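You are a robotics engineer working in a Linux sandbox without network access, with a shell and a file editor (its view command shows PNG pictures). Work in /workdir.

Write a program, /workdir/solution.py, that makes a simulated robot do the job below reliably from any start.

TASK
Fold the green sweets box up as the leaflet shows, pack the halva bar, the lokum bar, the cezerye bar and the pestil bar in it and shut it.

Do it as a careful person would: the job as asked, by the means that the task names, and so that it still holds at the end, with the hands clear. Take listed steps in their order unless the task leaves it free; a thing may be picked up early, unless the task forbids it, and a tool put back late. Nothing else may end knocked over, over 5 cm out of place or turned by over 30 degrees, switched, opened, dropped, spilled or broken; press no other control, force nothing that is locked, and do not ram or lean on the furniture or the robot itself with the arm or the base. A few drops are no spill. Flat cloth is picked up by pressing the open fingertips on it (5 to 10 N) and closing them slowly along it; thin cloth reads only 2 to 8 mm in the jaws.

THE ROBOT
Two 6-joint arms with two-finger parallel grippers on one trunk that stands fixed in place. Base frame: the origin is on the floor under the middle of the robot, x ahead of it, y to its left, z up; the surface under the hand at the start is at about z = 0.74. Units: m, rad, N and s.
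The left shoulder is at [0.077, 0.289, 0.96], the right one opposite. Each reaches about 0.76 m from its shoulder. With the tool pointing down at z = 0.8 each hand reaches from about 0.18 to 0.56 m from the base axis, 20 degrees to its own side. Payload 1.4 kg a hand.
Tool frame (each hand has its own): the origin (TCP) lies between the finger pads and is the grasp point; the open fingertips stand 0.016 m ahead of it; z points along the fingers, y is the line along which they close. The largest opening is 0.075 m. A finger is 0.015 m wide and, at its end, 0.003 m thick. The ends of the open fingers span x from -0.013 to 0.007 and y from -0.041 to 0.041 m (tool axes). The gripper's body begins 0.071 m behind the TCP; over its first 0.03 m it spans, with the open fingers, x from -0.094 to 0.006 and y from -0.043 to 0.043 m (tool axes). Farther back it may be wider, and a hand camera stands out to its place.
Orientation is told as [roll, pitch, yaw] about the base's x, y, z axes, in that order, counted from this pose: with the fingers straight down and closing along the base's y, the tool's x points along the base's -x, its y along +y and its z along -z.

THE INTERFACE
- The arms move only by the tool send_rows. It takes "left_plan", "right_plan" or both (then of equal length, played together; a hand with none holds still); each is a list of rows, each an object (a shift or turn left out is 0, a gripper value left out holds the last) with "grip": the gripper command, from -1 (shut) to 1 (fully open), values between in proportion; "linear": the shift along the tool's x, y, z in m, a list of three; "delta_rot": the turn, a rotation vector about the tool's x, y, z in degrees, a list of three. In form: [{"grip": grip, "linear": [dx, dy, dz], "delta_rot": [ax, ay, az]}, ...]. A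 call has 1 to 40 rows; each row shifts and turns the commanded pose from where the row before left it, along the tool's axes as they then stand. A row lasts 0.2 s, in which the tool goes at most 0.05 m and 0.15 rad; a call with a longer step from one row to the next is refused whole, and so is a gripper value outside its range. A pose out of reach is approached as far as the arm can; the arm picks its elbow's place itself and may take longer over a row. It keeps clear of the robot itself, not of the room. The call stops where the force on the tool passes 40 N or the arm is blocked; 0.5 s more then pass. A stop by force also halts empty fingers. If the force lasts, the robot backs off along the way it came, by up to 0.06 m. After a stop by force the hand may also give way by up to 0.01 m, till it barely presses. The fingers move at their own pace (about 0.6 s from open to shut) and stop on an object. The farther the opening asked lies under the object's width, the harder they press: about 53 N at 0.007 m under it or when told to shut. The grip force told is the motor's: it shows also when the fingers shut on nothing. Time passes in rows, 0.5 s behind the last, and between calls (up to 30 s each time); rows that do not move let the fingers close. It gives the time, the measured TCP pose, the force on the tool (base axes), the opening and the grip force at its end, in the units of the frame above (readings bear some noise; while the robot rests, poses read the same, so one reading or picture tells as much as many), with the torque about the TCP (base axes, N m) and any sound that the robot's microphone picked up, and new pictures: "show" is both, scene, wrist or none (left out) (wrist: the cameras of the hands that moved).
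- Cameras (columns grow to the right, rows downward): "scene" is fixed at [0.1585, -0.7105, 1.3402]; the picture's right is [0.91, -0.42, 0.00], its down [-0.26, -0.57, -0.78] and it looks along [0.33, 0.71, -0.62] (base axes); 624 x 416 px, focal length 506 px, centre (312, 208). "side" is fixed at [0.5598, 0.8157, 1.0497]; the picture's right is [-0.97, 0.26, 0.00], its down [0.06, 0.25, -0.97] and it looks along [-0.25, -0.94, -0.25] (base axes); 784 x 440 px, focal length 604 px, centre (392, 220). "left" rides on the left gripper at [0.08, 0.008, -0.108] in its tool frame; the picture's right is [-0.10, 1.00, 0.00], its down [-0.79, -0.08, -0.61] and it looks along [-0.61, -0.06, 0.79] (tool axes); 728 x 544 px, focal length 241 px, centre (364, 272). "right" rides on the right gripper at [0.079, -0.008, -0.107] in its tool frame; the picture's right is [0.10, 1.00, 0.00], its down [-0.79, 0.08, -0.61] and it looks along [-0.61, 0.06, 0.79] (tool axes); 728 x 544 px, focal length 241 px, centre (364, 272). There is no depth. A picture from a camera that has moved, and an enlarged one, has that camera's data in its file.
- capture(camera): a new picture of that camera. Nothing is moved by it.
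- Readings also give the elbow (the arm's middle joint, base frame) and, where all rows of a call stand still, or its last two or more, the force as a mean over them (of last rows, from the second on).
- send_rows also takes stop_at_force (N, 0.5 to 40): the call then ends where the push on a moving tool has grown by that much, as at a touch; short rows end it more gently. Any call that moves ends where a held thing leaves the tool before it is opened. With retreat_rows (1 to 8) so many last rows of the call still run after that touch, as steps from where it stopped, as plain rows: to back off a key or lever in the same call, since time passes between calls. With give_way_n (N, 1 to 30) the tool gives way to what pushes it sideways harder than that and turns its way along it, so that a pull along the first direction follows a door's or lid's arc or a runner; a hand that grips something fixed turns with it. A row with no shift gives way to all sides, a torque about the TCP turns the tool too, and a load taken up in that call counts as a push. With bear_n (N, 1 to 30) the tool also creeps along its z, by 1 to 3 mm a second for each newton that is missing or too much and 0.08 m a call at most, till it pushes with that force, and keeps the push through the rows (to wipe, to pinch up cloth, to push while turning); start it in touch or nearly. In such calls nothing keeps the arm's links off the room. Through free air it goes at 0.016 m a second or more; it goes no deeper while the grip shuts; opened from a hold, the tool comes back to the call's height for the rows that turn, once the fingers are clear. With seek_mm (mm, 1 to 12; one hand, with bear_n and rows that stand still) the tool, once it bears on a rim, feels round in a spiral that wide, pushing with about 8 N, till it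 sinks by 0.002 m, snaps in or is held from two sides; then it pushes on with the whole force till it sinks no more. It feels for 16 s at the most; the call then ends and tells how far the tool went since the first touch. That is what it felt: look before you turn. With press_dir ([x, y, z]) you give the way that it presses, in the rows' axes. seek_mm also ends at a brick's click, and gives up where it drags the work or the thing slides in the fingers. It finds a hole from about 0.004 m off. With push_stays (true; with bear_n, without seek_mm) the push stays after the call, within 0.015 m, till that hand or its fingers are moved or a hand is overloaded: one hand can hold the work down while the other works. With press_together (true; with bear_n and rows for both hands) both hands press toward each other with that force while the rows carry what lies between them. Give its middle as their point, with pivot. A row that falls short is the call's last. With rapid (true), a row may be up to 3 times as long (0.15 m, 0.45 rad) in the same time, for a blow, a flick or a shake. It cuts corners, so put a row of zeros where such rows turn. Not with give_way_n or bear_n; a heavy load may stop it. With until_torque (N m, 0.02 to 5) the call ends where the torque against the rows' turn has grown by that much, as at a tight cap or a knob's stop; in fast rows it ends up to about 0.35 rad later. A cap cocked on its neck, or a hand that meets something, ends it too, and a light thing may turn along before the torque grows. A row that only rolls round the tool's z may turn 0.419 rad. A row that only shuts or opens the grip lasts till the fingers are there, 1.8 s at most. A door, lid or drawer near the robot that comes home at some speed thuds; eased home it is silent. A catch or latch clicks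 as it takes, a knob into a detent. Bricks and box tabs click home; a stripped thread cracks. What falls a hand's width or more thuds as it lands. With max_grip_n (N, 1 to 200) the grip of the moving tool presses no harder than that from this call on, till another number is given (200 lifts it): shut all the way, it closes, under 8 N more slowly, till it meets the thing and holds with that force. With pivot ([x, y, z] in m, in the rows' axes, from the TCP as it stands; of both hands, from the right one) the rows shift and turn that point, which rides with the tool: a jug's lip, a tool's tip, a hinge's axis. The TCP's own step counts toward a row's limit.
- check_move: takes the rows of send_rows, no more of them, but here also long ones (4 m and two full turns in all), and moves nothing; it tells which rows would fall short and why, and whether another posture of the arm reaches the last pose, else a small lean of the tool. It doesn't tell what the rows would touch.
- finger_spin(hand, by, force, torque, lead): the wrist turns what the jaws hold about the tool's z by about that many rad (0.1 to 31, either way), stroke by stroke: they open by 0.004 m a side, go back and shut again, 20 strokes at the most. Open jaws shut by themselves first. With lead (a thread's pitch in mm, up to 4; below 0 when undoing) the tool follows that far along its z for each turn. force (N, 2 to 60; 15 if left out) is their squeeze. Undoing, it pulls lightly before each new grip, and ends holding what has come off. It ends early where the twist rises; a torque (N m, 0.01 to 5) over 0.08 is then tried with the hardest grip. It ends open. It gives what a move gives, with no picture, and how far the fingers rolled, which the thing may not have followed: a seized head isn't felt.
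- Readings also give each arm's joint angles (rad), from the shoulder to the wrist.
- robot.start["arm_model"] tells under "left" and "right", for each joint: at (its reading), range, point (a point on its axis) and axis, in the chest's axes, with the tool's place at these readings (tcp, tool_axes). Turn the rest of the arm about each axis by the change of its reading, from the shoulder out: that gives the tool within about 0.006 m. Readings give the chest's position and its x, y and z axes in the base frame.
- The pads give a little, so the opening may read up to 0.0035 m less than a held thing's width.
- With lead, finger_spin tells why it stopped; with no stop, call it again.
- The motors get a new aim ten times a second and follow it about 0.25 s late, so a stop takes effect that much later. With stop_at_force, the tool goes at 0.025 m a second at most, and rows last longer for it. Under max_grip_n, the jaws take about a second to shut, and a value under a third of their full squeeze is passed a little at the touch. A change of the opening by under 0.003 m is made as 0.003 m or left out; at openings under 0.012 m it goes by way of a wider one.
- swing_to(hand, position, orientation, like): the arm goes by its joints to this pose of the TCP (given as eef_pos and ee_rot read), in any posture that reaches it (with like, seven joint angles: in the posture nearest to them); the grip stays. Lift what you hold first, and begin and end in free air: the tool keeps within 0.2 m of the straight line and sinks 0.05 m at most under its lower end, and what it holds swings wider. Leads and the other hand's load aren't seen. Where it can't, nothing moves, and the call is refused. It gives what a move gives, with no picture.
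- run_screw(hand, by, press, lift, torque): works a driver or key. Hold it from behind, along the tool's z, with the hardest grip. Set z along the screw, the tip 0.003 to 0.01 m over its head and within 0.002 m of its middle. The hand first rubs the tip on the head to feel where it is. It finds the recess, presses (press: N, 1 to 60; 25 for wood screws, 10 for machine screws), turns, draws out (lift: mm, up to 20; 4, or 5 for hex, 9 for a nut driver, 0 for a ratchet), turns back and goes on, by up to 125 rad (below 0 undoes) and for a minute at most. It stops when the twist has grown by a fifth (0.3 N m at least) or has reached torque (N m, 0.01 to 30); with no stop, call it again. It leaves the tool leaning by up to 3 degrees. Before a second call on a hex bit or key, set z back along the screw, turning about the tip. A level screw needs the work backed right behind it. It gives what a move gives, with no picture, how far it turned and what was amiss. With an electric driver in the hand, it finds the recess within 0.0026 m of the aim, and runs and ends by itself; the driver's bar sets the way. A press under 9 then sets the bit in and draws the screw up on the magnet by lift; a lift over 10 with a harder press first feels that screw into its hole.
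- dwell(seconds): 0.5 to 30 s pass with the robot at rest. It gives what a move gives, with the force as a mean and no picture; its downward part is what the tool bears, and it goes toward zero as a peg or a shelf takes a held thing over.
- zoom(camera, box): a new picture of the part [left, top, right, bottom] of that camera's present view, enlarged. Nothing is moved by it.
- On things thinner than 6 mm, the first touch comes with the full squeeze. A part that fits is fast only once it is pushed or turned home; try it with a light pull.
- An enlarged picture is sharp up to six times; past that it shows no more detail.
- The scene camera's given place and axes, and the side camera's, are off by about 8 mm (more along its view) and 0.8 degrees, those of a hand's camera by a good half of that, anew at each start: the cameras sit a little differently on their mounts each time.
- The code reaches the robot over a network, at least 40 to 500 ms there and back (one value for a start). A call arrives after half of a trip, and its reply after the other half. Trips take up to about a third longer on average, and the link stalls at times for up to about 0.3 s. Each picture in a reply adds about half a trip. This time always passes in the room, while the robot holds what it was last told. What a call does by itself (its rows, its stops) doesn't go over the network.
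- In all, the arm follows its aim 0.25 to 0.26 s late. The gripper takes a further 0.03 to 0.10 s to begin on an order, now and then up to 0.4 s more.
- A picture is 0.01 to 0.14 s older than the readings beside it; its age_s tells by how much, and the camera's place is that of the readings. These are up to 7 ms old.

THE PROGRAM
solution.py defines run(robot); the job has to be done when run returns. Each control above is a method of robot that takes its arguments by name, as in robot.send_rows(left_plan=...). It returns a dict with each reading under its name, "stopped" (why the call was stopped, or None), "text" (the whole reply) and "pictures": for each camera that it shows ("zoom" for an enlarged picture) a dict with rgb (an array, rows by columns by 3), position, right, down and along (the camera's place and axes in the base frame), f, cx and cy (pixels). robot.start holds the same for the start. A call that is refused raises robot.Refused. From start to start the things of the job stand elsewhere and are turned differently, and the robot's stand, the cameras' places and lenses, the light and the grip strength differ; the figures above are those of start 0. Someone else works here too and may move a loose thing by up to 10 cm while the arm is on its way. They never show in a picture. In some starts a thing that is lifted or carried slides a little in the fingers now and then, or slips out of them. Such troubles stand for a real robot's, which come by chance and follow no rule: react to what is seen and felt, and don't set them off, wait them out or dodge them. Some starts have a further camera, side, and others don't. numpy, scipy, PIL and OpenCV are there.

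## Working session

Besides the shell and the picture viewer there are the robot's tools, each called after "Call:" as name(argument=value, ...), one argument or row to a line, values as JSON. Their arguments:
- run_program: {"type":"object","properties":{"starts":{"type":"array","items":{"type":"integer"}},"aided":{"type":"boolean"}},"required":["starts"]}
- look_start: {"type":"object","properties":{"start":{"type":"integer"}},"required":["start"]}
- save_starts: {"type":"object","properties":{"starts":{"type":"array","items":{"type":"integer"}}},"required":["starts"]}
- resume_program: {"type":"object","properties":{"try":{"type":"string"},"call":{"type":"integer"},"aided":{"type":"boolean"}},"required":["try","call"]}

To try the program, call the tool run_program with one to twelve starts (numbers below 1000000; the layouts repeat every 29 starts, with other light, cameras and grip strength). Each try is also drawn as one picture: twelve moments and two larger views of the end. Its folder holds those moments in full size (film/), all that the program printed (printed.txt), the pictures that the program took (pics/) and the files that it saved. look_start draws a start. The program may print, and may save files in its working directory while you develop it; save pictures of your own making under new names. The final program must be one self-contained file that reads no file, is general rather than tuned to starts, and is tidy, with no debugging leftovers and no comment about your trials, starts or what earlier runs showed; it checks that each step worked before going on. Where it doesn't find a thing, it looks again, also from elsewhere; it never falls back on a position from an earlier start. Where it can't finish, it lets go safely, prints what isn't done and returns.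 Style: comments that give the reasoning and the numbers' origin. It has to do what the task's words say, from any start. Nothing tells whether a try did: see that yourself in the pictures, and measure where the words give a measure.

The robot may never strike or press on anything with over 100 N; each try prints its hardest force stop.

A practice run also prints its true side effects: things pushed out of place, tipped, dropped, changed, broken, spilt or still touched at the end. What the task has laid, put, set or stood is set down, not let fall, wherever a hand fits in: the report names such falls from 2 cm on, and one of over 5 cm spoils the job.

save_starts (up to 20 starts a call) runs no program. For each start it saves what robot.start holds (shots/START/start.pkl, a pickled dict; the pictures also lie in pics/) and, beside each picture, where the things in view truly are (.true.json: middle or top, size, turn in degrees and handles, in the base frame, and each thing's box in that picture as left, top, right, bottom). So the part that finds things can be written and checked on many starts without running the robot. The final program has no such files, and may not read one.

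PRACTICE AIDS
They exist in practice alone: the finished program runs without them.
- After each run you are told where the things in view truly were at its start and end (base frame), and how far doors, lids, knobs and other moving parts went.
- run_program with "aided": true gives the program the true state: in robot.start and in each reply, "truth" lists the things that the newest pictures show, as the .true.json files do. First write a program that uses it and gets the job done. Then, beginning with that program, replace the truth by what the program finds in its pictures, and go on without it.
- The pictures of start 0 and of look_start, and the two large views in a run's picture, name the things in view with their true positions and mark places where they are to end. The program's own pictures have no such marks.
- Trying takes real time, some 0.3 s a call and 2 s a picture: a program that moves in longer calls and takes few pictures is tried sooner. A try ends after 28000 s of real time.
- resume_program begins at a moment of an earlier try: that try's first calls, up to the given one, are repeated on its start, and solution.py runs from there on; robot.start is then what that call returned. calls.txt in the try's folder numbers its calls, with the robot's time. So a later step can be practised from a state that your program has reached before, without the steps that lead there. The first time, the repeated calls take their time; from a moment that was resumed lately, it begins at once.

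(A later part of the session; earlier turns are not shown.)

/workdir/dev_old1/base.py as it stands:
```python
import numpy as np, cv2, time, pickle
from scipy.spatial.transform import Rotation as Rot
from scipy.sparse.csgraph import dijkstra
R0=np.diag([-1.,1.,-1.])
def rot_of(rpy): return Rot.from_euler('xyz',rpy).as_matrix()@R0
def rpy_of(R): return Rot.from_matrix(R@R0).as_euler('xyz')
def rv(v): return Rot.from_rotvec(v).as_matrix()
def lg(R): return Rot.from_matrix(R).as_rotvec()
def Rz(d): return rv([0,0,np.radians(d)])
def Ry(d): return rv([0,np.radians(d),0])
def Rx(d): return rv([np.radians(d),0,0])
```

```bash
cd /workdir && cat dev/base.py dev/model.py dev/kin.py
```

```text
import numpy as np, cv2, time, pickle, itertools, re
from scipy.spatial.transform import Rotation as Rot
from scipy.sparse.csgraph import dijkstra
R0=np.diag([-1.,1.,-1.])
def rot_of(rpy): return Rot.from_euler('xyz',rpy).as_matrix()@R0
def rpy_of(R): return Rot.from_matrix(R@R0).as_euler('xyz')
def rv(v): return Rot.from_rotvec(v).as_matrix()
def lg(R): return Rot.from_matrix(R).as_rotvec()
def Rz(d): return rv([0,0,np.radians(d)])
def Ry(d): return rv([0,np.radians(d),0])
def Rx(d): return rv([np.radians(d),0,0])
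def apply(R, v): return (R @ np.asarray(v)[..., None])[..., 0]
# ---------------------------------------------------------------- the blank
CARD = 0.003
def _mirror(half):
    return half + [(-x, y) for x, y in reversed(half)]
def _panels():
    P = {}
    def add(name, parent, pivot, axis, outline):
        P[name] = dict(parent=parent, pivot=np.array([*pivot, 0.]) / 1000, axis=np.array([*axis, 0.]),
                       outline=np.array(outline, float) / 1000)
    add('base', None, (0, 0), (1, 0), _mirror([(96.5, -66.6), (96.5, -63.1), (96.5, 63.1), (96.5, 66.6)]))
    add('front', 'base', (0, -66.6), (-1, 0), _mirror([(96.5, -66.6), (98, -73), (98, -111.5), (93.5, -111.5)]))
    add('top', 'front', (0, -111.5), (-1, 0), _mirror([(93.5, -111.5), (93.5, -118.3)]))
    add('inner', 'top', (0, -118.3), (-1, 0), _mirror([(93.5, -118.3), (90, -159.9), (70.7, -159.9), (68, -162.9), (38, -162.9), (35.2, -159.9)]))
    add('back', 'base', (0, 66.6), (1, 0), _mirror([(96.5, 66.6), (96.5, 111.5), (92.5, 111.5)]))
    add('lid', 'back', (0, 111.5), (1, 0), _mirror([(92.5, 111.5), (92.5, 118.4), (92.5, 227.4), (92.5, 234.5), (87.3, 234.5)]))
    add('flap', 'lid', (0, 234.5), (1, 0), _mirror([(87.3, 234.5), (75.5, 271)]))
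    for tag, s in (('+', 1), ('-', -1)):
        def side(points):
            return [(s * x, y) for x, y in points]
        add('side' + tag, 'base', (s * 96.5, 0), (0, -s), side([(96.5, -63.1), (100.5, -63.1), (139.2, -63.1), (141.5, -63.1), (141.5, 63.1), (139.2, 63.1), (100.5, 63.1), (96.5, 63.1)]))
        add('fear' + tag, 'side' + tag, (0, -63.1), (-1, 0), side([(100.5, -63.1), (139.2, -63.1), (139.2, -100.8), (129.2, -120.6), (100.5, -120.6)]))
        add('bear' + tag, 'side' + tag, (0, 63.1), (1, 0), side([(100.5, 63.1), (139.2, 63.1), (139.2, 95.3), (129.7, 114.6), (100.5, 114.6)]))
        add('wing' + tag, 'lid', (s * 91.8, 0), (0, -s), side([(92.5, 118.4), (99.5, 119.6), (106, 123.5), (114.7, 132.8), (121.6, 143), (129.1, 158), (129.1, 213), (92.5, 227.4)]))
    return P
PANELS = _panels()
NAMES = list(PANELS)
HINGES = NAMES[1:]
SLOTS = [np.array([(s * 35, -57.3), (s * 72, -57.3), (s * 72, -62.6), (s * 35, -62.6)]) / 1000 for s in (1, -1)]

def _edges(step=0.005):
    """Sample points on the outlines: panel, place, tangent, outward normal, cut (True) or crease."""
    rows = []
    rings = [(i, PANELS[n]['outline'], 1) for i, n in enumerate(NAMES)] + [(0, s, -1) for s in SLOTS]
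    keys = [set() for _ in NAMES]
    for i, ring, _ in rings:
        for a, b in zip(ring, np.roll(ring, -1, 0)):
            keys[i].add(frozenset((tuple(a), tuple(b))))
    for i, ring, sense in rings:
        nxt = np.roll(ring, -1, 0)
        sense *= np.sign(np.sum(ring[:, 0] * nxt[:, 1] - ring[:, 1] * nxt[:, 0]))
        for a, b in zip(ring, nxt):
            length = np.linalg.norm(b - a)
            if length < 0.0055:
                continue
            t = (b - a) / length
            other = [j for j in range(len(NAMES)) if j != i and frozenset((tuple(a), tuple(b))) in keys[j]]
            n = max(1, int(length / step))
            for u in (np.arange(n) + 0.5) / n:
                rows.append((i, *(a + u * (b - a)), *t, sense * t[1], -sense * t[0], other[0] if other else -1))
    rows = np.array(rows)
    z = np.zeros((len(rows), 1))
    return rows[:, 0].astype(int), np.c_[rows[:, 1:3], z], np.c_[rows[:, 3:5], z], np.c_[rows[:, 5:7], z], rows[:, 7].astype(int)
E_PANEL, E_POINT, E_TAN, E_OUT, E_OTHER = _edges()

def _label_map():
    lab = np.full((1000, 640), -1, np.int16)
    for i, n in enumerate(NAMES):
        cv2.fillPoly(lab, [np.round((PANELS[n]['outline'] + [0.16, 0.2]) * 2000 * 16).astype(np.int32)], i, shift=4)
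    for s in SLOTS:
        cv2.fillPoly(lab, [np.round((s + [0.16, 0.2]) * 2000 * 16).astype(np.int32)], -1, shift=4)
    return lab
LABELS = _label_map()

def axis_turn(axis, angle):
    x, y, z = axis
    K = np.array([[0, -z, y], [z, 0, -x], [-y, x, 0]])
    return np.eye(3) + np.sin(angle) * K + (1 - np.cos(angle)) * K @ K

class Box:
    """Pose of the floor panel (its mid-plane) and the 14 crease angles in degrees."""
    def __init__(self, pos, R, angles=None):
        self.pos, self.R = np.array(pos, float), np.array(R, float)
        self.ang = dict.fromkeys(HINGES, 0.0)
        self.ang.update(angles or {})
    def copy(self, **angles):
        return Box(self.pos, self.R, {**self.ang, **angles})
    def with_(self, angles):
        return Box(self.pos, self.R, {**self.ang, **angles})
    @property
    def yaw(self):
        return np.degrees(np.arctan2(self.R[1, 0], self.R[0, 0]))
    def frames(self):
        Rs, ts = [self.R], [self.pos]
        for n in HINGES:
            p = PANELS[n]
            j = NAMES.index(p['parent'])
            Q = axis_turn(p['axis'], np.radians(self.ang[n]))
            Rs.append(Rs[j] @ Q)
            ts.append(ts[j] + Rs[j] @ (p['pivot'] - Q @ p['pivot']))
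        return np.array(Rs), np.array(ts)
    def at(self, x, y, z=0.0, panel='base'):
        """Base-frame place of a point given in mm in the flat blank's axes, riding on a panel."""
        Rs, ts = self.frames()
        i = NAMES.index(panel)
        return ts[i] + Rs[i] @ (np.array([x, y, z]) / 1000)
    def local(self, P):
        return (np.asarray(P) - self.pos) @ self.R * 1000

def first_hit(frames, eye, rays):
    """For rays from eye: the parameter and the panel of the nearest hit (inf and -1 for none)."""
    best, who = np.full(len(rays), np.inf), np.full(len(rays), -1)
    for i, (R, t) in enumerate(zip(*frames)):
        o, d = (eye - t) @ R, rays @ R
        with np.errstate(divide='ignore', invalid='ignore'):
            s = np.nan_to_num(-o[2] / d[:, 2], nan=-1, posinf=-1, neginf=-1)
        ij = np.clip((o[:2] + s[:, None] * d[:, :2] + [0.16, 0.2]) * 2000 + 0.5, 0, [639, 999]).astype(int)
        hit = (LABELS[ij[:, 1], ij[:, 0]] == i) & (s > 0) & (s < best)
        best[hit], who[hit] = s[hit], i
    return best, who

class View:
    """A picture with its camera; R's columns are the camera's right, down and along."""
    def __init__(self, pic):
        self.rgb = np.asarray(pic['rgb'])
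        self.pos = np.array(pic['position'], float)
        self.R = Rot.from_matrix(np.array([pic['right'], pic['down'], pic['along']], float).T).as_matrix()
        self.f, self.c = float(pic['f']), np.array([pic['cx'], pic['cy']], float) - 0.5
        self.size = np.array(self.rgb.shape[1::-1])
        self._feat, self.balls = None, (np.zeros((0, 3)), np.zeros(0))
    def hidden(self, P):
        """Whether an arm is in the way of each point."""
        c, r = self.balls[0] - self.pos, self.balls[1] + 0.003
        far = np.linalg.norm(c, axis=1) > r + 0.03
        c, r, d = c[far], r[far], np.linalg.norm(P - self.pos, axis=1, keepdims=True)
        along = (P - self.pos) / d @ c.T
        return np.any((along > 0) & (along < d) & (np.sum(c * c, 1) - along ** 2 < r * r), 1)
    def project(self, P):
        q = (np.asarray(P) - self.pos) @ self.R
        return self.c + self.f * q[..., :2] / np.maximum(q[..., 2:], 1e-3), q[..., 2]
    def rays(self, uv):
        uv = np.asarray(uv, float)
        return np.concatenate([(uv - self.c) / self.f, np.ones(uv.shape[:-1] + (1,))], -1) @ self.R.T
    def on_plane(self, uv, z):
        d = self.rays(uv)
        return self.pos + d * ((z - self.pos[2]) / d[..., 2:])
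    @property
    def feat(self):
        """Per pixel: greenness (card about 0.25, wood under -0.05, grey 0) and log brightness."""
        if self._feat is None:
            im = cv2.GaussianBlur(self.rgb.astype(np.float32), (0, 0), 0.7)
            r, g, b = im[..., 0], im[..., 1], im[..., 2]
            green = np.minimum(g - r, 2 * (g - b) + 0.15 * g) / (g + r + 12)
            self._feat = np.dstack([green, np.log(g + 6)])
        return self._feat
    def sample(self, uv):
        uv = uv.astype(np.float32)
        return cv2.remap(self.feat, uv[..., 0], uv[..., 1], cv2.INTER_LINEAR, borderMode=cv2.BORDER_REPLICATE)

def visible_edges(box, view):
    """Outline samples that the view can see, each on the card's face that looks at the camera."""
    Rs, ts = frames = box.frames()
    R, t = Rs[E_PANEL], ts[E_PANEL]
    mid = t + np.einsum('nij,nj->ni', R, E_POINT)
    ray = mid - view.pos
    dist = np.linalg.norm(ray, axis=1)
    facing = -np.einsum('ni,ni->n', R[:, :, 2], ray) / dist
    flat = E_POINT + np.sign(facing)[:, None] * [0, 0, CARD / 2]
    P = t + np.einsum('nij,nj->ni', R, flat)
    uv, depth = view.project(P)
    tan = view.project(P + 0.001 * np.einsum('nij,nj->ni', R, E_TAN))[0] - uv
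    out = view.project(P + 0.001 * np.einsum('nij,nj->ni', R, E_OUT))[0] - uv
    normal = np.c_[tan[:, 1], -tan[:, 0]] / (np.linalg.norm(tan, axis=1, keepdims=True) + 1e-9)
    normal *= np.sign(np.sum(normal * out, 1))[:, None]
    ok = (depth > 0.03) & (np.abs(facing) > 0.1) & np.all((uv > 3) & (uv < view.size - 4), 1)
    # A crease counts only where it is a silhouette: its two panels show opposite faces.
    Ro = Rs[E_OTHER]
    ok &= (E_OTHER < 0) | (np.sign(facing) != np.sign(-np.einsum('ni,ni->n', Ro[:, :, 2], ray)))
    inside = t + np.einsum('nij,nj->ni', R, flat - 0.0015 * E_OUT)
    s, who = first_hit(frames, view.pos, inside - view.pos)
    ok &= ((s > 0.995) | (who == E_PANEL)) & ~view.hidden(P)
    px_per_m = view.f / np.maximum(depth, 0.03)
    behind = first_hit(frames, view.pos, view.rays(uv + normal * (0.0022 * px_per_m)[:, None]))[1]
    # Where the cut side of the card shows, it is a brown line even against green.
    cut_shows = (E_OTHER < 0) * np.maximum(0, -np.einsum('nij,nj,ni->n', R, E_OUT, ray) / dist) * CARD * px_per_m
    k = np.flatnonzero(ok)
    return dict(k=k, flat=flat[k], uv=uv[k], normal=normal[k], scale=px_per_m[k], behind=behind[k], cut=cut_shows[k])

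def find_edges(view, e, reach):
    """Along each sample's normal, the nearest clear end of the green face within reach (m)."""
    n = len(e['k'])
    if n == 0:
        return np.zeros(0), np.zeros(0)
    half = np.maximum(reach * e['scale'], 3.0)
    N = int(np.clip(half.max(), 6, 60))
    step = np.maximum(half / N, 0.5)
    s = np.arange(-N - 3, N + 4)[None] * step[:, None]
    uv = e['uv'][:, None] + s[..., None] * e['normal'][:, None]
    tan = np.c_[-e['normal'][:, 1], e['normal'][:, 0]][:, None] * np.maximum(1, 0.0007 * e['scale'])[:, None, None]
    F = (view.sample(uv) + view.sample(uv + tan) + view.sample(uv - tan)) / 3
    g, lum = F[..., 0], F[..., 1]
    inner, outer = (g[:, 1:-5] + g[:, :-6]) / 2, np.minimum(g[:, 5:-1], g[:, 6:])
    drop = (g[:, 1:-5] + g[:, 2:-4] - g[:, 4:-2] - g[:, 5:-1]) / 2
    shade = np.abs(lum[:, 1:-5] + lum[:, 2:-4] - lum[:, 4:-2] - lum[:, 5:-1]) / 2
    on_green = ((e['behind'] >= 0) & (e['cut'] < 1.0))[:, None]
    score = np.where(on_green, np.maximum(drop, 0.4 * shade * (outer > 0.1)), drop) * (inner > 0.1)
    s = s[:, 3:-3]
    score *= (np.abs(s) <= half[:, None]) & np.all((uv > 0) & (uv < view.size - 1), 2)[:, 3:-3]
    peak = np.zeros_like(score, bool)
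    peak[:, 1:-1] = (score[:, 1:-1] >= score[:, :-2]) & (score[:, 1:-1] > score[:, 2:]) & (score[:, 1:-1] > 0.04)
    j = np.clip(np.argmax(peak * np.minimum(score, 0.15) * (1.2 - np.abs(s) / half[:, None]), 1), 1, score.shape[1] - 2)
    i = np.arange(n)
    a, b, c = score[i, j - 1], score[i, j], score[i, j + 1]
    offset = s[i, j] + step * np.clip(0.5 * (a - c) / np.minimum(a - 2 * b + c, -1e-6), -0.5, 0.5)
    return offset, peak[i, j] * np.minimum(1, b / 0.12)

# ---------------------------------------------------------------- arm kinematics
JOINTS = [0, 1, 3, 4, 5, 6]
class Chain:
    """The six turning joints of one arm, from robot.start['arm_model']."""
    def __init__(self, start, hand):
        m = start['arm_model'][hand]
        chest = np.array(start['chest position'], float)
        self.q0 = np.array(m['at'])[JOINTS]
        self.lo, self.hi = np.array(m['range'])[JOINTS].T
        self.point = np.array(m['point'])[JOINTS] + chest
        self.axis = np.array(m['axis'])[JOINTS]
        self.axis /= np.linalg.norm(self.axis, axis=1, keepdims=True)
        self.tcp = np.array(m['tcp']) + chest
        self.R = Rot.from_matrix(np.array(m['tool_axes']).T).as_matrix()
        # With all joints at zero the arm stands upright, which gives the link lengths.
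        p, R, points, axes = self.links(np.zeros(6))
        wrist = np.array([points[5, 0], points[4, 1], points[4, 2]])
        self.side = np.sign(axes[0, 2])
        self.foot, self.shoulder, self.wrist = points[0], points[1], (wrist - p) @ R
        fore = points[3] - points[2]
        self.lengths = points[2, 2] - points[1, 2], np.hypot(fore[0], fore[2]), wrist[2] - points[3, 2]
        self.crook = np.arctan2(fore[0], fore[2])
    def links(self, q):
        """The tool's place and axes, and a point on each joint's axis and that axis, for (arrays of) joint angles."""
        R, t, points, axes = np.tile(np.eye(3), q.shape[:-1] + (1, 1)), np.zeros(q.shape[:-1] + (3,)), [], []
        for j, (p, a) in enumerate(zip(self.point, self.axis)):
            points.append(R @ p + t)
            axes.append(R @ a)
            Q = axis_turn(a, (q - self.q0)[..., j, None, None])
            R, t = R @ Q, t + apply(R, p - Q @ p)
        return R @ self.tcp + t, R @ self.R, np.stack(points, -2), np.stack(axes, -2)
    def fk(self, q):
        return self.links(q)[:2]
    def jac(self, q):
        p, R, points, axes = self.links(q)
        return p, R, np.concatenate([np.cross(axes, p[..., None, :] - points), axes], -1).swapaxes(-1, -2)
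    def loaded(self, q, push):
        """The command at which the soft joints, standing at q, exert a force and torque."""
        return q + apply(self.jac(q)[2].swapaxes(-1, -2), push) / STIFF
    def ik(self, p, R):
        """Joint angles for (arrays of) poses in closed form, the room to the nearest joint limit or
        to a stretched elbow (rad, below 0: out of reach), and elbow, wrist hinge and wrist."""
        upper, fore, hand = self.lengths
        wrist = p + R @ self.wrist
        d = wrist - self.foot
        yaw = np.arctan2(d[..., 1], d[..., 0])
        out = np.stack([np.cos(yaw), np.sin(yaw), 0 * yaw], -1)
        across, up = np.cross(UP, out), 0 * out + UP
        def dot(a, b):
            return np.sum(a * b, -1)
        def ray(angle):
            return np.sin(angle)[..., None] * out + np.cos(angle)[..., None] * up
        x, y, z = R[..., 0], R[..., 1], R[..., 2]
        pitch = np.arctan2(dot(z, out), z[..., 2]) % (2 * np.pi)
        q5 = np.arccos(np.clip(self.side * dot(z, across), -1, 1))
        q6 = np.arctan2(-self.side * dot(y, ray(pitch + np.pi / 2)), dot(x, ray(pitch + np.pi / 2)))
        hinge = wrist - hand * ray(pitch)
        shoulder = self.foot * [1, 1, 0] + (self.shoulder[0] - self.foot[0]) * out + self.shoulder[2] * up
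        a, b = dot(hinge - shoulder, out), (hinge - shoulder)[..., 2]
        cos = (a * a + b * b - upper ** 2 - fore ** 2) / (2 * upper * fore)
        bend = np.arccos(np.clip(cos, -1, 1))
        q2 = np.arctan2(a, b) - np.arctan2(fore * np.sin(bend), upper + fore * np.cos(bend))
        q3 = bend - self.crook
        q = np.stack([self.side * yaw, q2, q3, pitch - q2 - q3, q5, q6], -1)
        room = np.minimum(np.minimum(q - self.lo, self.hi - q).min(-1), np.minimum(bend - 0.35, 4 * (0.94 - cos) + 0.1))
        room = np.minimum(room, np.sin(q5) - 0.35)
        return q, room, np.stack([shoulder + upper * ray(q2), hinge, wrist, wrist - 0.07 * ray(pitch + np.pi / 2), shoulder,
                                  hinge - 0.19 * ray(q2 + q3)], -2)
UP = np.array([0.0, 0.0, 1.0])
STIFF = np.array([80., 80., 80., 10., 10., 10.])

# ---------------------------------------------------------------- shapes for keeping clear
def _finger_balls():
    """Balls (x, y from the pad, z, radius; mm) that fill one finger, a triangular plate."""
    balls = []
    for z, x0, x1, r in ((14.6, -4, 4.8, 1.4), (11, -7.5, 4.8, 1.7), (6, -11.5, 4.8, 2.2), (0, -16, 4.5, 2.8), (-8, -22, 4.5, 3.6),
                         (-17, -29, 4.5, 4.5), (-28, -38, 4, 6), (-41, -50, 2, 9), (-58, -80, -1, 14)):
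        for x in np.linspace(x0, x1, int((x1 - x0) / (1.6 * r + 4)) + 2):
            balls.append((x, r + 0.05 * (16 - z), z, r))
    return balls + [(x, 26, -66, 10) for x in (-84, -60, -36, -14, 2)]
FINGER = np.array(_finger_balls()) / 1000
PALM = np.array([(x, y, -88, 19) for x in (-80, -56, -32, -8) for y in (-30, 0, 30)]
                + [(-44, 0, z, 32) for z in (-110, -135, -160, -185)] + [(-82, 0, -112, 20)]
                + [(x, 0, -126, 8) for x in (0, 20, 40, 60)] + [(90, 0, -120, 21)]) / 1000

def hand_balls(opening):
    f = FINGER + [0, opening / 2, 0, 0]
    return np.r_[f, f * [1, -1, 1, 1], PALM]

NO_LOAD = np.tile(PALM[12], (3, 1))

def arm_balls(p, R, joints, opening, load=NO_LOAD):
    """Centres (poses x balls x 3) and radii of the hand, what it carries, the wrist and the forearm."""
    b = np.r_[hand_balls(opening), load]
    elbow, hinge, wrist, motor, shoulder, kink = joints.transpose(1, 0, 2)
    arm = np.stack([wrist, (wrist + motor) / 2, motor, (motor + hinge) / 2] + [hinge + u * (kink - hinge) for u in (0, 0.25, 0.5, 0.75, 1)]
                   + [(kink + elbow) / 2] + [elbow + u * (shoulder - elbow) for u in (0, 0.2, 0.4, 0.6)], 1)
    return np.concatenate([p[:, None] + b[:, :3] @ R.transpose(0, 2, 1), arm], 1), np.r_[b[:, 3], ARM_RADII]

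def block_gap(centres, radii, block):
    """Distance of each ball from a block given by its middle, axes and half sizes."""
    middle, R, half = block
    d = np.abs((centres - middle) @ R) - half
    return np.linalg.norm(np.maximum(d, 0), axis=-1) + np.minimum(d.max(-1), 0) - radii

def ball_gap(a, ra, b, rb):
    """Least distance between two sets of balls, for each pose."""
    d2 = np.sum(a * a, -1)[:, :, None] + np.sum(b * b, -1)[:, None] - 2 * a @ b.transpose(0, 2, 1)
    return (np.sqrt(np.maximum(d2, 0)) - ra[:, None] - rb).min((1, 2))
def block(middle, half, R=np.eye(3)):
    return np.array(middle, float), R, np.array(half, float)
TRUNK = {'plate': block((0, 0, 0.835), (0.155, 0.45, 0.048)), 'column': block((0, 0, 0.4), (0.137, 0.16, 0.4)), 'post': block((0, 0, 1.2), (0.04, 0.04, 0.35)),
         'left': block((0.07, 0.3, 0.94), (0.06, 0.06, 0.07)), 'right': block((0.07, -0.3, 0.94), (0.06, 0.06, 0.07))}
ARM_RADII = np.array([36, 36, 41, 42, 51, 46, 46, 50, 54, 58, 62, 54, 50, 50]) / 1000
ARM_BALLS = len(ARM_RADII)
```

```bash
cd /workdir && cat dev/core.py
```

```text
# ---------------------------------------------------------------- hands
HANDS = ('left', 'right')
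TABLE = 0.74
TIP = np.array([0.0, 0.0, 0.016])
PEAK = np.array([0.006, 0.0, 0.0155])
OPEN = 0.075

def carried(pose, before, after):
    """Poses that have moved with the box."""
    Q = after.R @ before.R.T
    return after.pos + (pose[0] - before.pos) @ Q.T, Q @ pose[1]

class Key:
    """One step of a hand, for one variant or an array of them: the true pose, the jaws' opening, the state of the
    box then, and the force and torque that the hand exerts. `loads` lists (force, tool point at which it acts)."""
    def __init__(self, p, R, opening=0.0, box=None, loads=(), ask=None):
        self.p, self.R, self.opening, self.box = p, R, opening, box
        self.ask = opening if ask is None else ask
        self.cost = 0.0
        self.into = None          # the way into a panel that resists with an unknown force
        self.rise = 0.0           # how steeply the finger has to rise with that panel's edge
        self.least = 0.0          # the opening under which the jaws have missed what they should hold
        self.push = np.zeros(p.shape[:-1] + (6,))
        for force, point in loads:
            self.push[..., :3] += force
            self.push[..., 3:] += np.cross(apply(R, point), force)
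    def one(self):
        key = Key(self.p[0], self.R[0], self.opening, self.box, ask=self.ask)
        key.push, key.into, key.rise, key.least = self.push[0], self.into, self.rise, self.least
        return key
    def plus(self, force):
        key = Key(self.p, self.R, self.opening, self.box, [(force, TIP)], self.ask)
        key.push += self.push
        return key
    def carried(self, before, after):
        """The same step when the box is at another place."""
        key = Key(*carried((self.p, self.R), before, after), self.opening, after.with_(self.box.ang), ask=self.ask)
        key.push = (self.push.reshape(-1, 3) @ before.R @ after.R.T).reshape(self.push.shape)
        return key
    def off(self, shift, opening=None, box=None):
        """The same pose, shifted and without load."""
        return Key(self.p + shift, self.R, self.opening if opening is None else opening, box or self.box)

class Hand:
    load = NO_LOAD                    # balls round what it carries, in tool axes
    def __init__(self, start, name):
        self.name, self.chain = name, Chain(start, name)
        self.q = self.chain.q0.copy()
        self.slack = np.zeros(6)      # side of the gear play that each joint rests on, -1 to 1
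        self.read(start)
        self.cmd = self.q.copy()      # joint angles of the commanded pose
        self.sense = np.zeros(6)      # side of the friction band that the command is on
        self.band = np.array([[-6, -25, -26, -14, -10, -11], [6, 25, 10, 17, 10, 11]]) / 1000
        self.aim = self.q.copy()      # joint angles wanted at the end of the last move
        self.push = np.zeros(6)       # force and torque about the TCP that it is to exert
        self.opening = OPEN
        self.holds = None             # the panel that it presses on the table
        self.err = np.zeros(24)
    def read(self, r):
        self.stands_at(np.array(r[self.name + '_eef_pos'], float), rot_of(r[self.name + '_ee_rot']), np.array(r[self.name + '_joint angles'], float)[JOINTS])
        self.force = np.array(r[self.name + '_ft_force'], float)
        self.width = float(r[self.name + '_grip_width'])
    def stands_at(self, p_read, R_read, q):
        """The pose is told more finely than the joint angles, so these are fitted to it."""
        self.p_read, self.R_read = p_read, R_read
        p, R, J = self.chain.jac(q)
        q = q + np.linalg.solve(J.T @ J + 1e-5 * np.eye(6), J.T @ np.r_[p_read - p, lg(R_read @ R.T)])
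        self.travel = np.abs(q - self.q)
        self.slack = np.clip(self.slack + (q - self.q) / 0.012, -1, 1)
        self.q = q
    def true(self, q=None, err=None, slack=None):
        q = self.q if q is None else q
        e = self.err if err is None else err
        slack = self.slack if slack is None else slack
        p, R = self.chain.fk(q + e[:6] + e[6:12] * slack)
        return p + e[12:15] + R @ e[18:21], rv(e[15:18]) @ R
    def camera(self, err=None):
        e = self.err if err is None else err
        p, R = self.true(err=e)
        Q = rv(e[21:24])
        return p + R @ (PEAK + Q @ (self.eye[0] - PEAK)), R @ Q @ self.eye[1]
    def key(self, q=None):
        s = Key(*self.true(q), self.width, ask=self.opening)
        s.push = self.push
        return s
    def tip(self, point=TIP):
        p, R = self.true()
        return p + R @ point
    def solve(self, p, R, slack):
        """Joint readings at which the hand truly has this pose."""
        e = self.err
        shift = e[:6] + e[6:12] * slack
        q, room, _ = self.chain.ik(p - e[12:15] - R @ e[18:21], rv(-e[15:18]) @ R)
        return q - shift, room
    def command(self, q, sense, push):
        lo, hi = self.band
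        q = self.chain.loaded(q, push) if np.any(push) else q
        return np.clip(q + (lo + hi) / 2 + sense * (hi - lo) / 2, self.chain.lo + 0.01, self.chain.hi - 0.01)
    def told(self, p, R, push):
        """Roughly the pose that is commanded when the hand truly has this one."""
        return self.chain.fk(self.command(self.solve(p, R, 0)[0], 0, push))
    def learn(self, before):
        """A move against next to no force shows how far each joint trails its command."""
        miss = self.aim - self.q
        for j in np.flatnonzero((np.abs(self.sense) == 1) & (((self.q - before) * self.sense > 0.004) | (miss * self.sense > 0))):
            self.band[int(self.sense[j] > 0), j] += 0.5 * np.clip(miss[j], -0.012, 0.012)
        middle, half = np.clip(self.band.mean(0), -0.04, 0.04), np.clip((self.band[1] - self.band[0]) / 2, 0.002, 0.05)
        self.band = np.array([middle - half, middle + half])
    def follow(self, poses, pushes):
        """Commands that lead the hand through true poses, each a friction band ahead of the joints."""
        out, slack = [], self.slack.copy()
        if not np.any(self.push):
            self.aim = self.q
        for i, (p, R) in enumerate(poses):
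            q, room = self.solve(p, R, slack)
            if room < 0:
                note('out of reach', self.name, np.round(p, 3), round(room, 3))
            slack = np.clip(slack + (q - self.aim) / 0.012, -1, 1)
            self.sense = np.clip(self.sense + (q - self.aim) / 0.002, -1, 1)
            self.aim = q
            self.push = np.array(pushes[i], float)
            out.append(self.command(q, self.sense, self.push))
        return out
    def rows(self, commands):
        out = []
        for q in commands:
            (p0, Ra), (p1, Rb) = self.chain.fk(self.cmd), self.chain.fk(q)
            w = lg(Ra.T @ Rb)
            n = int(max(np.linalg.norm(p1 - p0) / 0.049, np.linalg.norm(w) / 0.148)) + 1
            for i in range(n):
                out.append({'linear': ((Ra @ rv(w * i / n)).T @ (p1 - p0) / n).tolist(), 'delta_rot': np.degrees(w / n).tolist()})
            self.cmd = q
        return out

def between(a, b, point=TIP, step=0.02, turn=6.0, least=1):
    """Poses from a (left out) to b that move the given tool point along a straight line."""
    (pa, Ra), (pb, Rb) = a, b
    ta, tb, w = pa + Ra @ point, pb + Rb @ point, lg(Rb @ Ra.T)
    n = max(least, int(max(np.linalg.norm(tb - ta) / step, np.degrees(np.linalg.norm(w)) / turn)) + 1)
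    out = []
    for u in np.arange(1, n + 1) / n:
        R = rv(u * w) @ Ra
        out.append((ta + u * (tb - ta) - R @ point, R))
    return out

def pose_at(P, R, point=TIP):
    return np.asarray(P, float) - R @ point, R

class World:
    """The robot and one Kalman filter over the box, both arms' errors and the fixed cameras' errors."""
    NB = 4 + len(HINGES)
    def __init__(self, robot):
        self.robot, self.last = robot, robot.start
        self.hands = {h: Hand(robot.start, h) for h in HANDS}
        self.fixed = {c: View(p) for c, p in robot.start['pictures'].items() if c not in HANDS}
        self.cam_err = {c: np.zeros(6) for c in self.fixed}
        sd = [0.05, 0.05, 0.002, 0.3] + [0.002] * len(HINGES)
        self.slot = {}
        for h, hand in self.hands.items():
            v = View(robot.start['pictures'][h])
            hand.eye = hand.mount = (v.pos - hand.p_read) @ hand.R_read, hand.R_read.T @ v.R
            self.slot[h] = slice(len(sd), len(sd) + 24)
            sd += [0.015, 0.015, 0.02, 0.035, 0.035, 0.035] + [0.004, 0.003, 0.003, 0.008, 0.008, 0.012] + LOCAL_SD + [0.004] * 3 + [0.007] * 3
        for c in self.fixed:
            self.slot[c] = slice(len(sd), len(sd) + 6)
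            sd += [0.01] * 3 + [0.012] * 3
        self.P = np.diag(np.square(sd))
        self.box, self.things = None, {}
    def took(self, r):
        self.last = r
        for h, hand in self.hands.items():
            hand.read(r)
            keep = np.exp(-np.linalg.norm(hand.travel) / 0.6)
            k = np.arange(12, 18) + self.slot[h].start
            hand.err[12:18] *= keep
            self.P[k] *= keep
            self.P[:, k] *= keep
            self.P[k, k] += (1 - keep ** 2) * np.square(LOCAL_SD)
        return r
    def play(self, commands, opening=None, rest=2, **options):
        plans = {h: self.hands[h].rows(c) for h, c in commands.items()}
        for h, w in (opening or {}).items():
            w = np.atleast_1d(w)
            self.hands[h].opening = w[-1]
            plans[h] = plans.get(h) or [{} for _ in w]
            for i, width in enumerate(w):
                plans[h][i * len(plans[h]) // len(w)]['grip'] = float(np.clip(2 * width / OPEN - 1, -1, 1))
        n = max(map(len, plans.values())) + rest
        for i in range(0, n, 40):
            part = {h + '_plan': [dict(row) for row in (p + [{'linear': [0, 0, 0]}] * n)[i:min(n, i + 40)]] for h, p in plans.items()}
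            r = self.took(self.robot.send_rows(**part, **options))
            if any(w in r['text'] for w in ('click','thud','crack')): note('SOUND',[l for l in r['text'].split('\n') if any(w in l for w in ('click','thud','crack'))],[k for k in r if 'sound' in k])
            self.slipped = 'left the tool' in (r['stopped'] or '')
            # A row that falls short does no harm if the arm catches up by the last one.
            short = ' '.join(re.findall(r'out of reach[^:]*: row ([\d ]+)', r['text'])).split()
            if short: note('SHORT', [l[-120:] for l in r['text'].split('\n') if 'reach' in l])
            if r['stopped'] or str(min(n - i, 40)) in short:
                note('STOP', r['stopped'] and r['stopped'][:70], [r[h + '_ft_force'] for h in HANDS])
                # A stop makes the measured poses the commanded ones, so a hand that holds the box down has to press anew.
                for h, hand in self.hands.items():
                    if r['stopped'] or h in plans:
                        push, hand.cmd, hand.aim, hand.push = hand.push, hand.q.copy(), hand.q.copy(), np.zeros(6)
                        if hand.holds and h not in plans and self.slipped:
                            self.took(self.robot.send_rows(**{h + '_plan': hand.rows(hand.follow([hand.true()] * 2, [push / 2, push]))}))
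                return False
        return True
    def shift_state(self, dx):
        b = self.box
        self.box = Box(b.pos + dx[:3], axis_turn((0, 0, 1), dx[3]) @ b.R, {n: b.ang[n] + np.degrees(d) for n, d in zip(HINGES, dx[4:])})
        for h, hand in self.hands.items():
            hand.err += dx[self.slot[h]]
        for c in self.fixed:
            self.cam_err[c] += dx[self.slot[c]]
    def loosen(self, shift=0.0, turn=0.0, **angles):
        for k, s in ((0, shift), (1, shift), (3, np.radians(turn))):
            self.P[k, k] += s * s
    def unsure(self, name, angle, sd):
        k = 4 + HINGES.index(name)
        self.P[k], self.P[:, k] = 0, 0
        self.P[k, k] = np.radians(sd) ** 2
        self.box.ang[name] = angle
    def place_view(self, camera, pic):
        """The view at its corrected place, and how that place depends on the filter's state."""
        v = View(pic)
        H = np.zeros((6, len(self.P)))
        if camera in self.hands:
            hand = self.hands[camera]
            R = v.R @ hand.mount[1].T
            hand.stands_at(v.pos - R @ hand.mount[0], R, hand.q)
            v.pos, v.R = hand.camera()
            for j in range(24):
                p, R = hand.camera(hand.err + 1e-5 * np.eye(24)[j])
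                H[:, self.slot[camera].start + j] = np.r_[p - v.pos, lg(R @ v.R.T)] / 1e-5
            v.noise = [0.0003] * 3 + [0.002] * 3
        else:
            e = self.cam_err[camera]
            v.pos, v.R = self.fixed[camera].pos + e[:3], rv(e[3:]) @ self.fixed[camera].R
            H[:, self.slot[camera]] = np.eye(6)
            v.noise = [0.0003] * 3 + [0.0002] * 3
        v.H, v.camera = H, camera
        balls = [shape_of(self, h) for h in HANDS]
        v.balls = np.concatenate([b[0][0] for b in balls]), np.concatenate([b[2] for b in balls])
        return v
    def update(self, views, reaches=(0.012, 0.006, 0.003, 0.002, 0.0015)):
        H = np.vstack([np.eye(self.NB, len(self.P))] + [v.H for v in views])
        S = H @ self.P @ H.T + np.diag(np.square([1e-5] * self.NB + sum((v.noise for v in views), [])))
        z, S_after, info = fit(self.box, views, S, reaches)
        K = self.P @ H.T @ np.linalg.inv(S)
        self.shift_state(K @ z)
        self.P -= K @ (S - S_after) @ K.T
        self.P = (self.P + self.P.T) / 2
        return info
LOCAL_SD = [0.0015] * 3 + [0.006] * 3

def fit(box, views, prior, reaches):
    """The step of the box's pose, its creases and each camera's pose that makes the outlines match."""
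    nb = World.NB
    x = np.zeros(len(prior))
    stiffness = np.linalg.inv(prior)
    first = [(v.pos.copy(), v.R.copy()) for v in views]
    def place(x):
        for i, (v, (p, R)) in enumerate(zip(views, first)):
            d = x[nb + 6 * i:nb + 6 * i + 6]
            v.pos, v.R = p + d[:3], rv(d[3:]) @ R
        return Box(box.pos + x[:3], axis_turn((0, 0, 1), x[3]) @ box.R, {n: box.ang[n] + np.degrees(d) for n, d in zip(HINGES, x[4:])})
    for reach in reaches:
        b = place(x)
        Rs, ts = b.frames()
        rs, Js, ws, noises, panels, seen = [], [], [], [], [], []
        for i, v in enumerate(views):
            e = visible_edges(b, v)
            off, w = find_edges(v, e, reach)
            m = w > 0
            k, scale = E_PANEL[e['k'][m]], e['scale'][m]
            P = ts[k] + np.einsum('nij,nj->ni', Rs[k], e['flat'][m])
            q, n = (P - v.pos) @ v.R, e['normal'][m]
            g = np.c_[n, -np.sum(n * q[:, :2], 1) / q[:, 2]] @ v.R.T    # metres across the edge per metre of the point
            J = np.zeros((len(P), len(x)))
            J[:, :3], J[:, 3] = g, np.cross(P - b.pos, g)[:, 2]
            for j, name in enumerate(HINGES):
                R, t = Rs[j + 1], ts[j + 1]
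                J[:, 4 + j] = RIDES[j + 1, k] * (np.cross(P - t - R @ PANELS[name]['pivot'], g) @ (R @ PANELS[name]['axis']))
            J[:, nb + 6 * i:nb + 6 * i + 6] = -np.c_[g, np.cross(P - v.pos, g)]
            rs.append(-off[m] / scale), Js.append(J), ws.append(w[m]), noises.append(np.hypot(0.0005, 0.7 / scale))
            panels.append(k), seen.append(E_PANEL[e['k']])
        r, J, weight, noise, panel, seen = map(np.concatenate, (rs, Js, ws, noises, panels, seen))
        dx = np.zeros(len(x))
        for width in (reach, reach / 2, reach / 4, reach / 4):
            c = np.maximum(width, noise)
            w = 0.5 * weight / (1 + ((r + J @ dx) / c) ** 2) ** 2 / c ** 2
            A = J.T @ (J * w[:, None]) + stiffness
            dx = -np.linalg.solve(A, J.T @ (w * r) + stiffness @ x)
        x += dx
    place(x)
    good = np.abs(r + J @ dx) < 1.5 * noise
    info = {n: (int(np.sum(good & (panel == i))), int(np.sum(seen == i))) for i, n in enumerate(NAMES)}
    info['all'] = int(good.sum()), len(seen)
    return x, np.linalg.inv(A), info

def _rides():
    M = np.eye(len(NAMES))
    for i, n in enumerate(NAMES[1:], 1):
        M[:, i] += M[:, NAMES.index(PANELS[n]['parent'])]
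    return M
RIDES = _rides()   # RIDES[a, b] is 1 where panel b moves with crease a
```

```bash
cd /workdir && cat dev/plan.py dev/eye.py
```

```text
# ---------------------------------------------------------------- choosing poses and ways
class Trouble(Exception):
    """A step that can't be done as planned."""

def other(h):
    return HANDS[h == 'left']

def panel_blocks(box):
    """A thin block for each panel that stands off the table."""
    out = {}
    for name, R, t in zip(NAMES, *box.frames()):
        ring = PANELS[name]['outline']
        lo, hi = ring.min(0), ring.max(0)
        if (ring @ R[2, :2] + t[2]).max() > box.pos[2] + 0.003:
            out[name] = t + R[:, :2] @ (lo + hi) / 2, R, np.r_[(hi - lo) / 2, CARD / 2]
    return out

def shape_of(W, h, keys=None):
    """The balls of an arm at these keys, or as it stands: true centres, commanded centres and radii."""
    hand, true, told = W.hands[h], [], []
    for s in keys or [hand.key()]:
        p, R = map(np.array, zip((s.p, s.R), hand.told(s.p, s.R, s.push) if keys else hand.chain.fk(hand.cmd)))
        c, r = arm_balls(p, R, hand.chain.ik(p, R)[2], s.opening, hand.load)
        true.append(c[0]), told.append(c[1])
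    return np.array(true), np.array(told), r
NOBODY = [], [], None

def eased(x):
    return np.minimum(x, 1 + 0.1 * (np.minimum(x, 4) - 1))

DEPTH = np.r_[TIP[2] - hand_balls(0)[:, 2], [1] * (len(NO_LOAD) + ARM_BALLS)]     # of each ball behind the fingertips
MARGIN = np.clip(0.003 + 0.1 * DEPTH, 0, 0.012)                  # grows from the tips, whose place is known best
SOME = (DEPTH > 0.06) | (np.arange(len(DEPTH)) % 3 == 0)

def clearance(c, r, blocks, touching=(), table=True):
    """For each pose, the least gap of its balls from the table and the blocks, in margins."""
    depth = DEPTH[:len(r)]
    gap = np.where((depth > 0.02) & table, c[..., 2] - r - TABLE - CARD, 1)
    low, high = c.min((0, 1)) - 0.09, c.max((0, 1)) + 0.09
    for name, b in blocks.items():
        size = np.abs(b[1]) @ b[2]
        if np.all(b[0] + size > low) and np.all(b[0] - size < high):
            gap = np.minimum(gap, np.where(depth > 0.045 if name in touching else True, block_gap(c, r, b), 1))
    return eased((gap / MARGIN[:len(r)]).min(1))

def ease(W, h, p, R, opening, box=None, mate=None, touching=(), floor=-1.0, push=0.0):
    """How well each pose suits: 1 and more is roomy, under 0 it is out of reach or meets something.
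    The fingers may meet the panels and things named in `touching`; poses under `floor` aren't worked out further."""
    hand = W.hands[h]
    mate = shape_of(W, other(h)) if mate is None else mate
    trunk = {name: b for name, b in TRUNK.items() if name != h}
    score = np.full(len(p), 2.0)
    # The true pose must clear the room; the commanded one, which the robot checks itself, must clear the robot.
    for told in (0, 1):
        k = np.flatnonzero(score > floor)
        pk, Rk = hand.told(p[k], R[k], np.broadcast_to(push, (len(p), 6))[k]) if told else (p[k], R[k])
        _, room, joints = hand.chain.ik(pk, Rk)
        score[k] = np.minimum(score[k], eased((room + 0.02) / 0.05 if told else (room - 0.03) / 0.2))
        m = score[k] > floor
        if not m.any():
            break
        k, (c, r) = k[m], arm_balls(pk[m], Rk[m], joints[m], opening, hand.load)
        if told:
            score[k] = np.minimum(score[k], clearance(c, r + 0.004, trunk, table=False))
        else:
            score[k] = np.minimum(score[k], clearance(c, r, {**trunk, **W.things, **panel_blocks(box or W.box)}, touching))
        for one in mate[told]:
            m = score[k] > floor
            if m.any():
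                gap = ball_gap(c[m][:, SOME], r[SOME], one[None, SOME], mate[2][SOME])
                score[k[m]] = np.minimum(score[k[m]], eased((gap - 0.005 * told) / 0.012))
    return score

JOINT_REACH = np.array([1, 1, 1, 0.7, 0.6, 0.35])   # how far a joint's turn moves the hand, roughly
def dense(qs, step=0.025):
    out = [qs[0][None]]
    for a, b in zip(qs, qs[1:]):
        n = int(np.max(np.abs(b - a) * JOINT_REACH) / step) + 1
        out.append(a + (b - a) * np.arange(1, n + 1)[:, None] / n)
    return np.concatenate(out)

def find_way(W, h, goal, opening, mate=None):
    """Joint waypoints from where the hand is to a pose, or None: the shortest clear way over a lazily checked roadmap."""
    hand = W.hands[h]
    chain, start = hand.chain, hand.true(hand.aim)
    ends = np.array([chain.ik(*start)[0], chain.ik(*goal)[0]])
    def worth(qs):
        return ease(W, h, *chain.fk(qs), opening, mate=mate)
    at_ends = worth(ends)
    def clear(qs):
        # Near its two ends the way need not be better than they are.
        away = np.abs((qs[:, None] - ends) * JOINT_REACH).max(2)
        return worth(qs) >= np.minimum(0.9, (at_ends - 0.25 + 6 * away).min(1))
    if at_ends[1] < -0.5:
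        return None
    if clear(dense(ends)).all():
        return ends
    rng = np.random.default_rng(0)
    nodes = [ends]
    for p, R in (start, goal):
        back = rng.uniform(0.01, 0.14, (50, 1)) * (rng.uniform(0, 1, (50, 1)) * (UP + R[:, 2]) - R[:, 2] + rng.normal(0, 0.25, (50, 3)))
        nodes.append(chain.ik(p + back, np.tile(R, (50, 1, 1)))[0])
    u = rng.uniform(0, 1, (200, 1))
    nodes.append(u * ends[0] + (1 - u) * ends[1] + rng.normal(0, 1, (200, 6)) * [0.35, 0.3, 0.3, 0.25, 0.25, 0.4] + [-0.15, -0.2, 0, 0, 0, 0])
    nodes = np.concatenate(nodes)
    nodes = np.r_[ends, nodes[2:][clear(nodes[2:]) & np.all((nodes[2:] > chain.lo) & (nodes[2:] < chain.hi), 1)]]
    # Long hops are dear, as they are less likely to be clear.
    length = np.linalg.norm((nodes[:, None] - nodes) * JOINT_REACH, axis=2) ** 1.3 + 0.05
    checked = set()
    for _ in range(150):
        dist, before = dijkstra(length, indices=0, return_predecessors=True)
        if np.isinf(dist[1]):
            break
        way = [1]
        while way[-1]:
            way.append(before[way[-1]])
        for a, b in zip(way, way[1:]):
            if (a, b) not in checked:
                if not clear(dense(nodes[[a, b]])).all():
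                    length[a, b] = length[b, a] = 0
                    break
                checked.add((a, b))
        else:
            return nodes[way[::-1]]
    return None

def follow_way(W, h, way, opening):
    hand = W.hands[h]
    qs = dense(way, 0.08)[1:]
    before = hand.q.copy()
    if abs(opening - hand.opening) > 0.002 and hand.load is NO_LOAD:
        W.play({}, {h: opening})
    if not W.play({h: hand.follow(list(zip(*hand.chain.fk(qs))), np.zeros((len(qs), 6)))}, rest=3):
        raise Trouble('the way was blocked')
    if np.linalg.norm(hand.tip() - hand.key(hand.aim).p - hand.key(hand.aim).R @ TIP) > 0.018:
        # So far off in free air, the robot's commanded pose isn't the one kept here.
        note('RESYNC', h, mm(hand.tip() - hand.key(hand.aim).p - hand.key(hand.aim).R @ TIP))
        hand.cmd = hand.command(hand.q, hand.sense, 0)
    else:
        hand.learn(before)

def travel(W, h, goal, opening):
    """Go to a pose through free air; the other hand makes room if it must."""
    let_go(W, h)
    way = find_way(W, h, goal, opening)
    if way is None:
        park(W, other(h), shape_of(W, h, [Key(*goal, opening)]))
        way = find_way(W, h, goal, opening)
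    if way is None:
        raise Trouble('no clear way')
    follow_way(W, h, way, opening)

def move(W, h, keys, step=0.008, chunk=3, **options):
    """Straight lines through the keys. Where the hand has no load it goes a few rows at a time, making up for its lag."""
    hand = W.hands[h]
    a, rows = hand.key(hand.aim), []
    for b in keys:
        part = between((a.p, a.R), (b.p, b.R), step=step, least=int(abs(b.ask - a.ask) / 0.02) + 1)
        for j, pose in enumerate(part):
            u = (j + 1) / len(part)
            rows.append((pose, a.push + u * (b.push - a.push), a.ask + u * (b.ask - a.ask) if b.ask and a.ask else b.ask))
        a = b
    while rows:
        free = not np.any(rows[0][1])
        n = next((i for i, row in enumerate(rows) if np.any(row[1]) == free or free and i == chunk), len(rows))
        (poses, pushes, widths), rows, before = zip(*rows[:n]), rows[n:], hand.q
        learns = free and not np.any(hand.push)
        if not W.play({h: hand.follow(poses, pushes)}, {h: widths}, rest=1, **options):
            return False
        if learns:
            hand.learn(before)
    return True

def drive(W, h, keys, most=9.0, **options):
    """Go through keys that push a panel, adding as much force as it takes to keep up with them."""
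    hand, extra, behind = W.hands[h], np.zeros(3), 0.0
    for key in keys:
        for _ in range(5):
            # A panel's edge is as much lower as the finger lags, and the tip must stay under it.
            step = key.plus(extra + 0.01 * UP)
            step.p = key.p - UP * np.clip(behind, 0, 0.008) * key.rise
            hand.aim = hand.q
            if not (trace if TRACE[0] else move)(W, h, [step], **options) and not W.slipped:
                return False
            lag = step.p + key.R @ TIP - hand.tip()
            behind = lag @ key.into
            if behind < -0.016:
                return False
            extra = extra + 200 * lag     # the arm gives about 1 mm to 0.25 N
            extra -= min(extra @ key.into, 0) * key.into
            hardest = np.linalg.norm(extra) > most
            extra *= most / max(most, np.linalg.norm(extra))
            if behind < 0.0035 or hardest:
                break
    return True

def settle(W, h, key, within=0.0015):
    """Repeat a key until the fingertips are there."""
    for _ in range(3):
        if np.linalg.norm(W.hands[h].tip() - key.p - key.R @ TIP) < within:
            break
        move(W, h, [key])

def let_go(W, h):
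    """Take a pressing hand off the card: straight up, or it drags the box along."""
    hand = W.hands[h]
    if hand.holds:
        p, R = hand.true(hand.aim)
        hand.holds = None
        move(W, h, [Key(p + d, R, hand.opening) for d in (0.002 * UP, 0.008 * UP, 0.012 * UP - 0.015 * R[:, 2])])
        W.loosen(0.002, 1)

def leaning(lean, toward, spin):
    """Tool axes with the hand leaning by `lean` toward the bearing `toward`, camera first at bearing `spin` (degrees)."""
    lean, toward, spin = np.broadcast_arrays(*map(np.radians, (lean, toward, spin)))
    axis = np.stack([-np.sin(toward), np.cos(toward), 0 * toward], -1)
    return rv(axis * lean[..., None]) @ rv((spin - np.pi)[..., None] * UP) @ R0

def grid(*ranges):
    return [g.ravel() for g in np.meshgrid(*ranges, indexing='ij')]

def lowest_corner(R, opening=0.0):
    """The point of the fingertips that meets a level surface first."""
    down = -R[..., 2, :]
    return np.stack([0.0005 + 0.0055 * np.clip(down[..., 0] * 10, -1, 1), (opening / 2 + 0.0023) * np.clip(down[..., 1] * 10, -1, 1), 0 * down[..., 0] + TIP[2]], -1)

def park(W, h, mate=NOBODY):
    """Take a hand out of the way, on its own side and clear of where the other will be (`mate`)."""
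    let_go(W, h)
    s, opening = 1 if h == 'left' else -1, W.hands[h].opening
    for x, y, z in ((0.30, 0.30, 0.93), (0.30, 0.40, 0.95), (0.26, 0.48, 0.97), (0.32, 0.24, 1.0)):
        p, R = np.array([x, s * y, z]), leaning(15, 180 + s * (y - 0.36) * 300, 180 + s * (y - 0.36) * 300)
        way = find_way(W, h, (p, R), opening) if ease(W, h, p[None], R[None], opening, mate=mate)[0] > 1 else None
        if way is not None:
            return follow_way(W, h, way, opening)
    raise Trouble('no way back')

# ---------------------------------------------------------------- where each hand's camera sits
def _finger_outline():
    """Points (tool axes, y from the pad) round the end of a finger, as its own camera sees it."""
    line = np.array([(-18.5, 0, 0.2), (-9.1, 0, 10.2), (-5.3, 0, 15.5), (5.5, 0, 15.7), (6, 2.7, 15.3), (6, 6.9, -9.5), (6, 11, -19.5)]) / 1000
    parts = [(a + u * (b - a), b - a) for a, b, n in zip(line, line[1:], (6, 4, 8, 4, 16, 6)) for u in (np.arange(n) + 0.5) / n]
    return map(np.array, zip(*parts))
OUTLINE, OUTLINE_DIR = _finger_outline()

def pick(image, uv):
    uv = uv.astype(np.float32)
    return cv2.remap(image, uv[..., 0], uv[..., 1], cv2.INTER_LINEAR, borderMode=cv2.BORDER_REPLICATE)

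def find_eye(hand, pic):
    """The camera's place on the hand that makes both fingertips match the picture, and the worse tip's match (0 to 1)."""
    v = View(pic)
    v.pos, v.R = hand.eye
    rgb = cv2.GaussianBlur(v.rgb.astype(np.float32), (0, 0), 0.7)
    fingers = []
    for s in (-1, 1):
        P = (OUTLINE + [0, hand.width / 2, 0]) * [1, s, 1]
        t = v.project(P + 0.01 * OUTLINE_DIR * [1, s, 1])[0] - v.project(P)[0]
        inside = np.array([(-0.012, s * (hand.width / 2 + y), -0.025) for y in np.linspace(-0.004, 0.016, 15)])
        colours = pick(rgb, v.project(inside[None])[0])[0]
        d = np.log((rgb + 12) / (np.median(colours[np.argsort(np.ptp(colours, axis=1))[:7]], 0) + 12))
        # The finger is dark grey: whatever has a colour, or is much brighter, isn't finger.
        other_colour = np.tanh(3 * np.ptp(d, axis=2) + 0.7 * np.maximum(d.mean(2) - 0.2, 0))
        fingers.append((P, s * np.c_[t[:, 1], -t[:, 0]] / np.linalg.norm(t, axis=1, keepdims=True), other_colour))
    shift = np.zeros(3)
    for span, count in ((0.012, 19), (0.002, 9), (0.002, 9), (0.0005, 7)):
        coarse = span > 0.01
        shifts = shift + (np.array(grid(*[np.linspace(-span, span, count)] * 3)).T * [1, 1, 2]) @ v.R.T
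        gap = v.f * (0.009 if coarse else 0.003)
        scores = []
        for P, normal, image in fingers:
            uv = v.project(P - shifts[:, None])[0]
            step = pick(image if coarse else rgb, uv + gap * normal) - pick(image if coarse else rgb, uv - gap * normal)
            scores.append((step if coarse else np.sqrt(np.linalg.norm(step, axis=-1))).mean(1))
        k = np.argmax(scores[0] + scores[1])
        shift, match = shifts[k], min(s[k] for s in scores) if coarse else match
    return v.pos + shift, match
```

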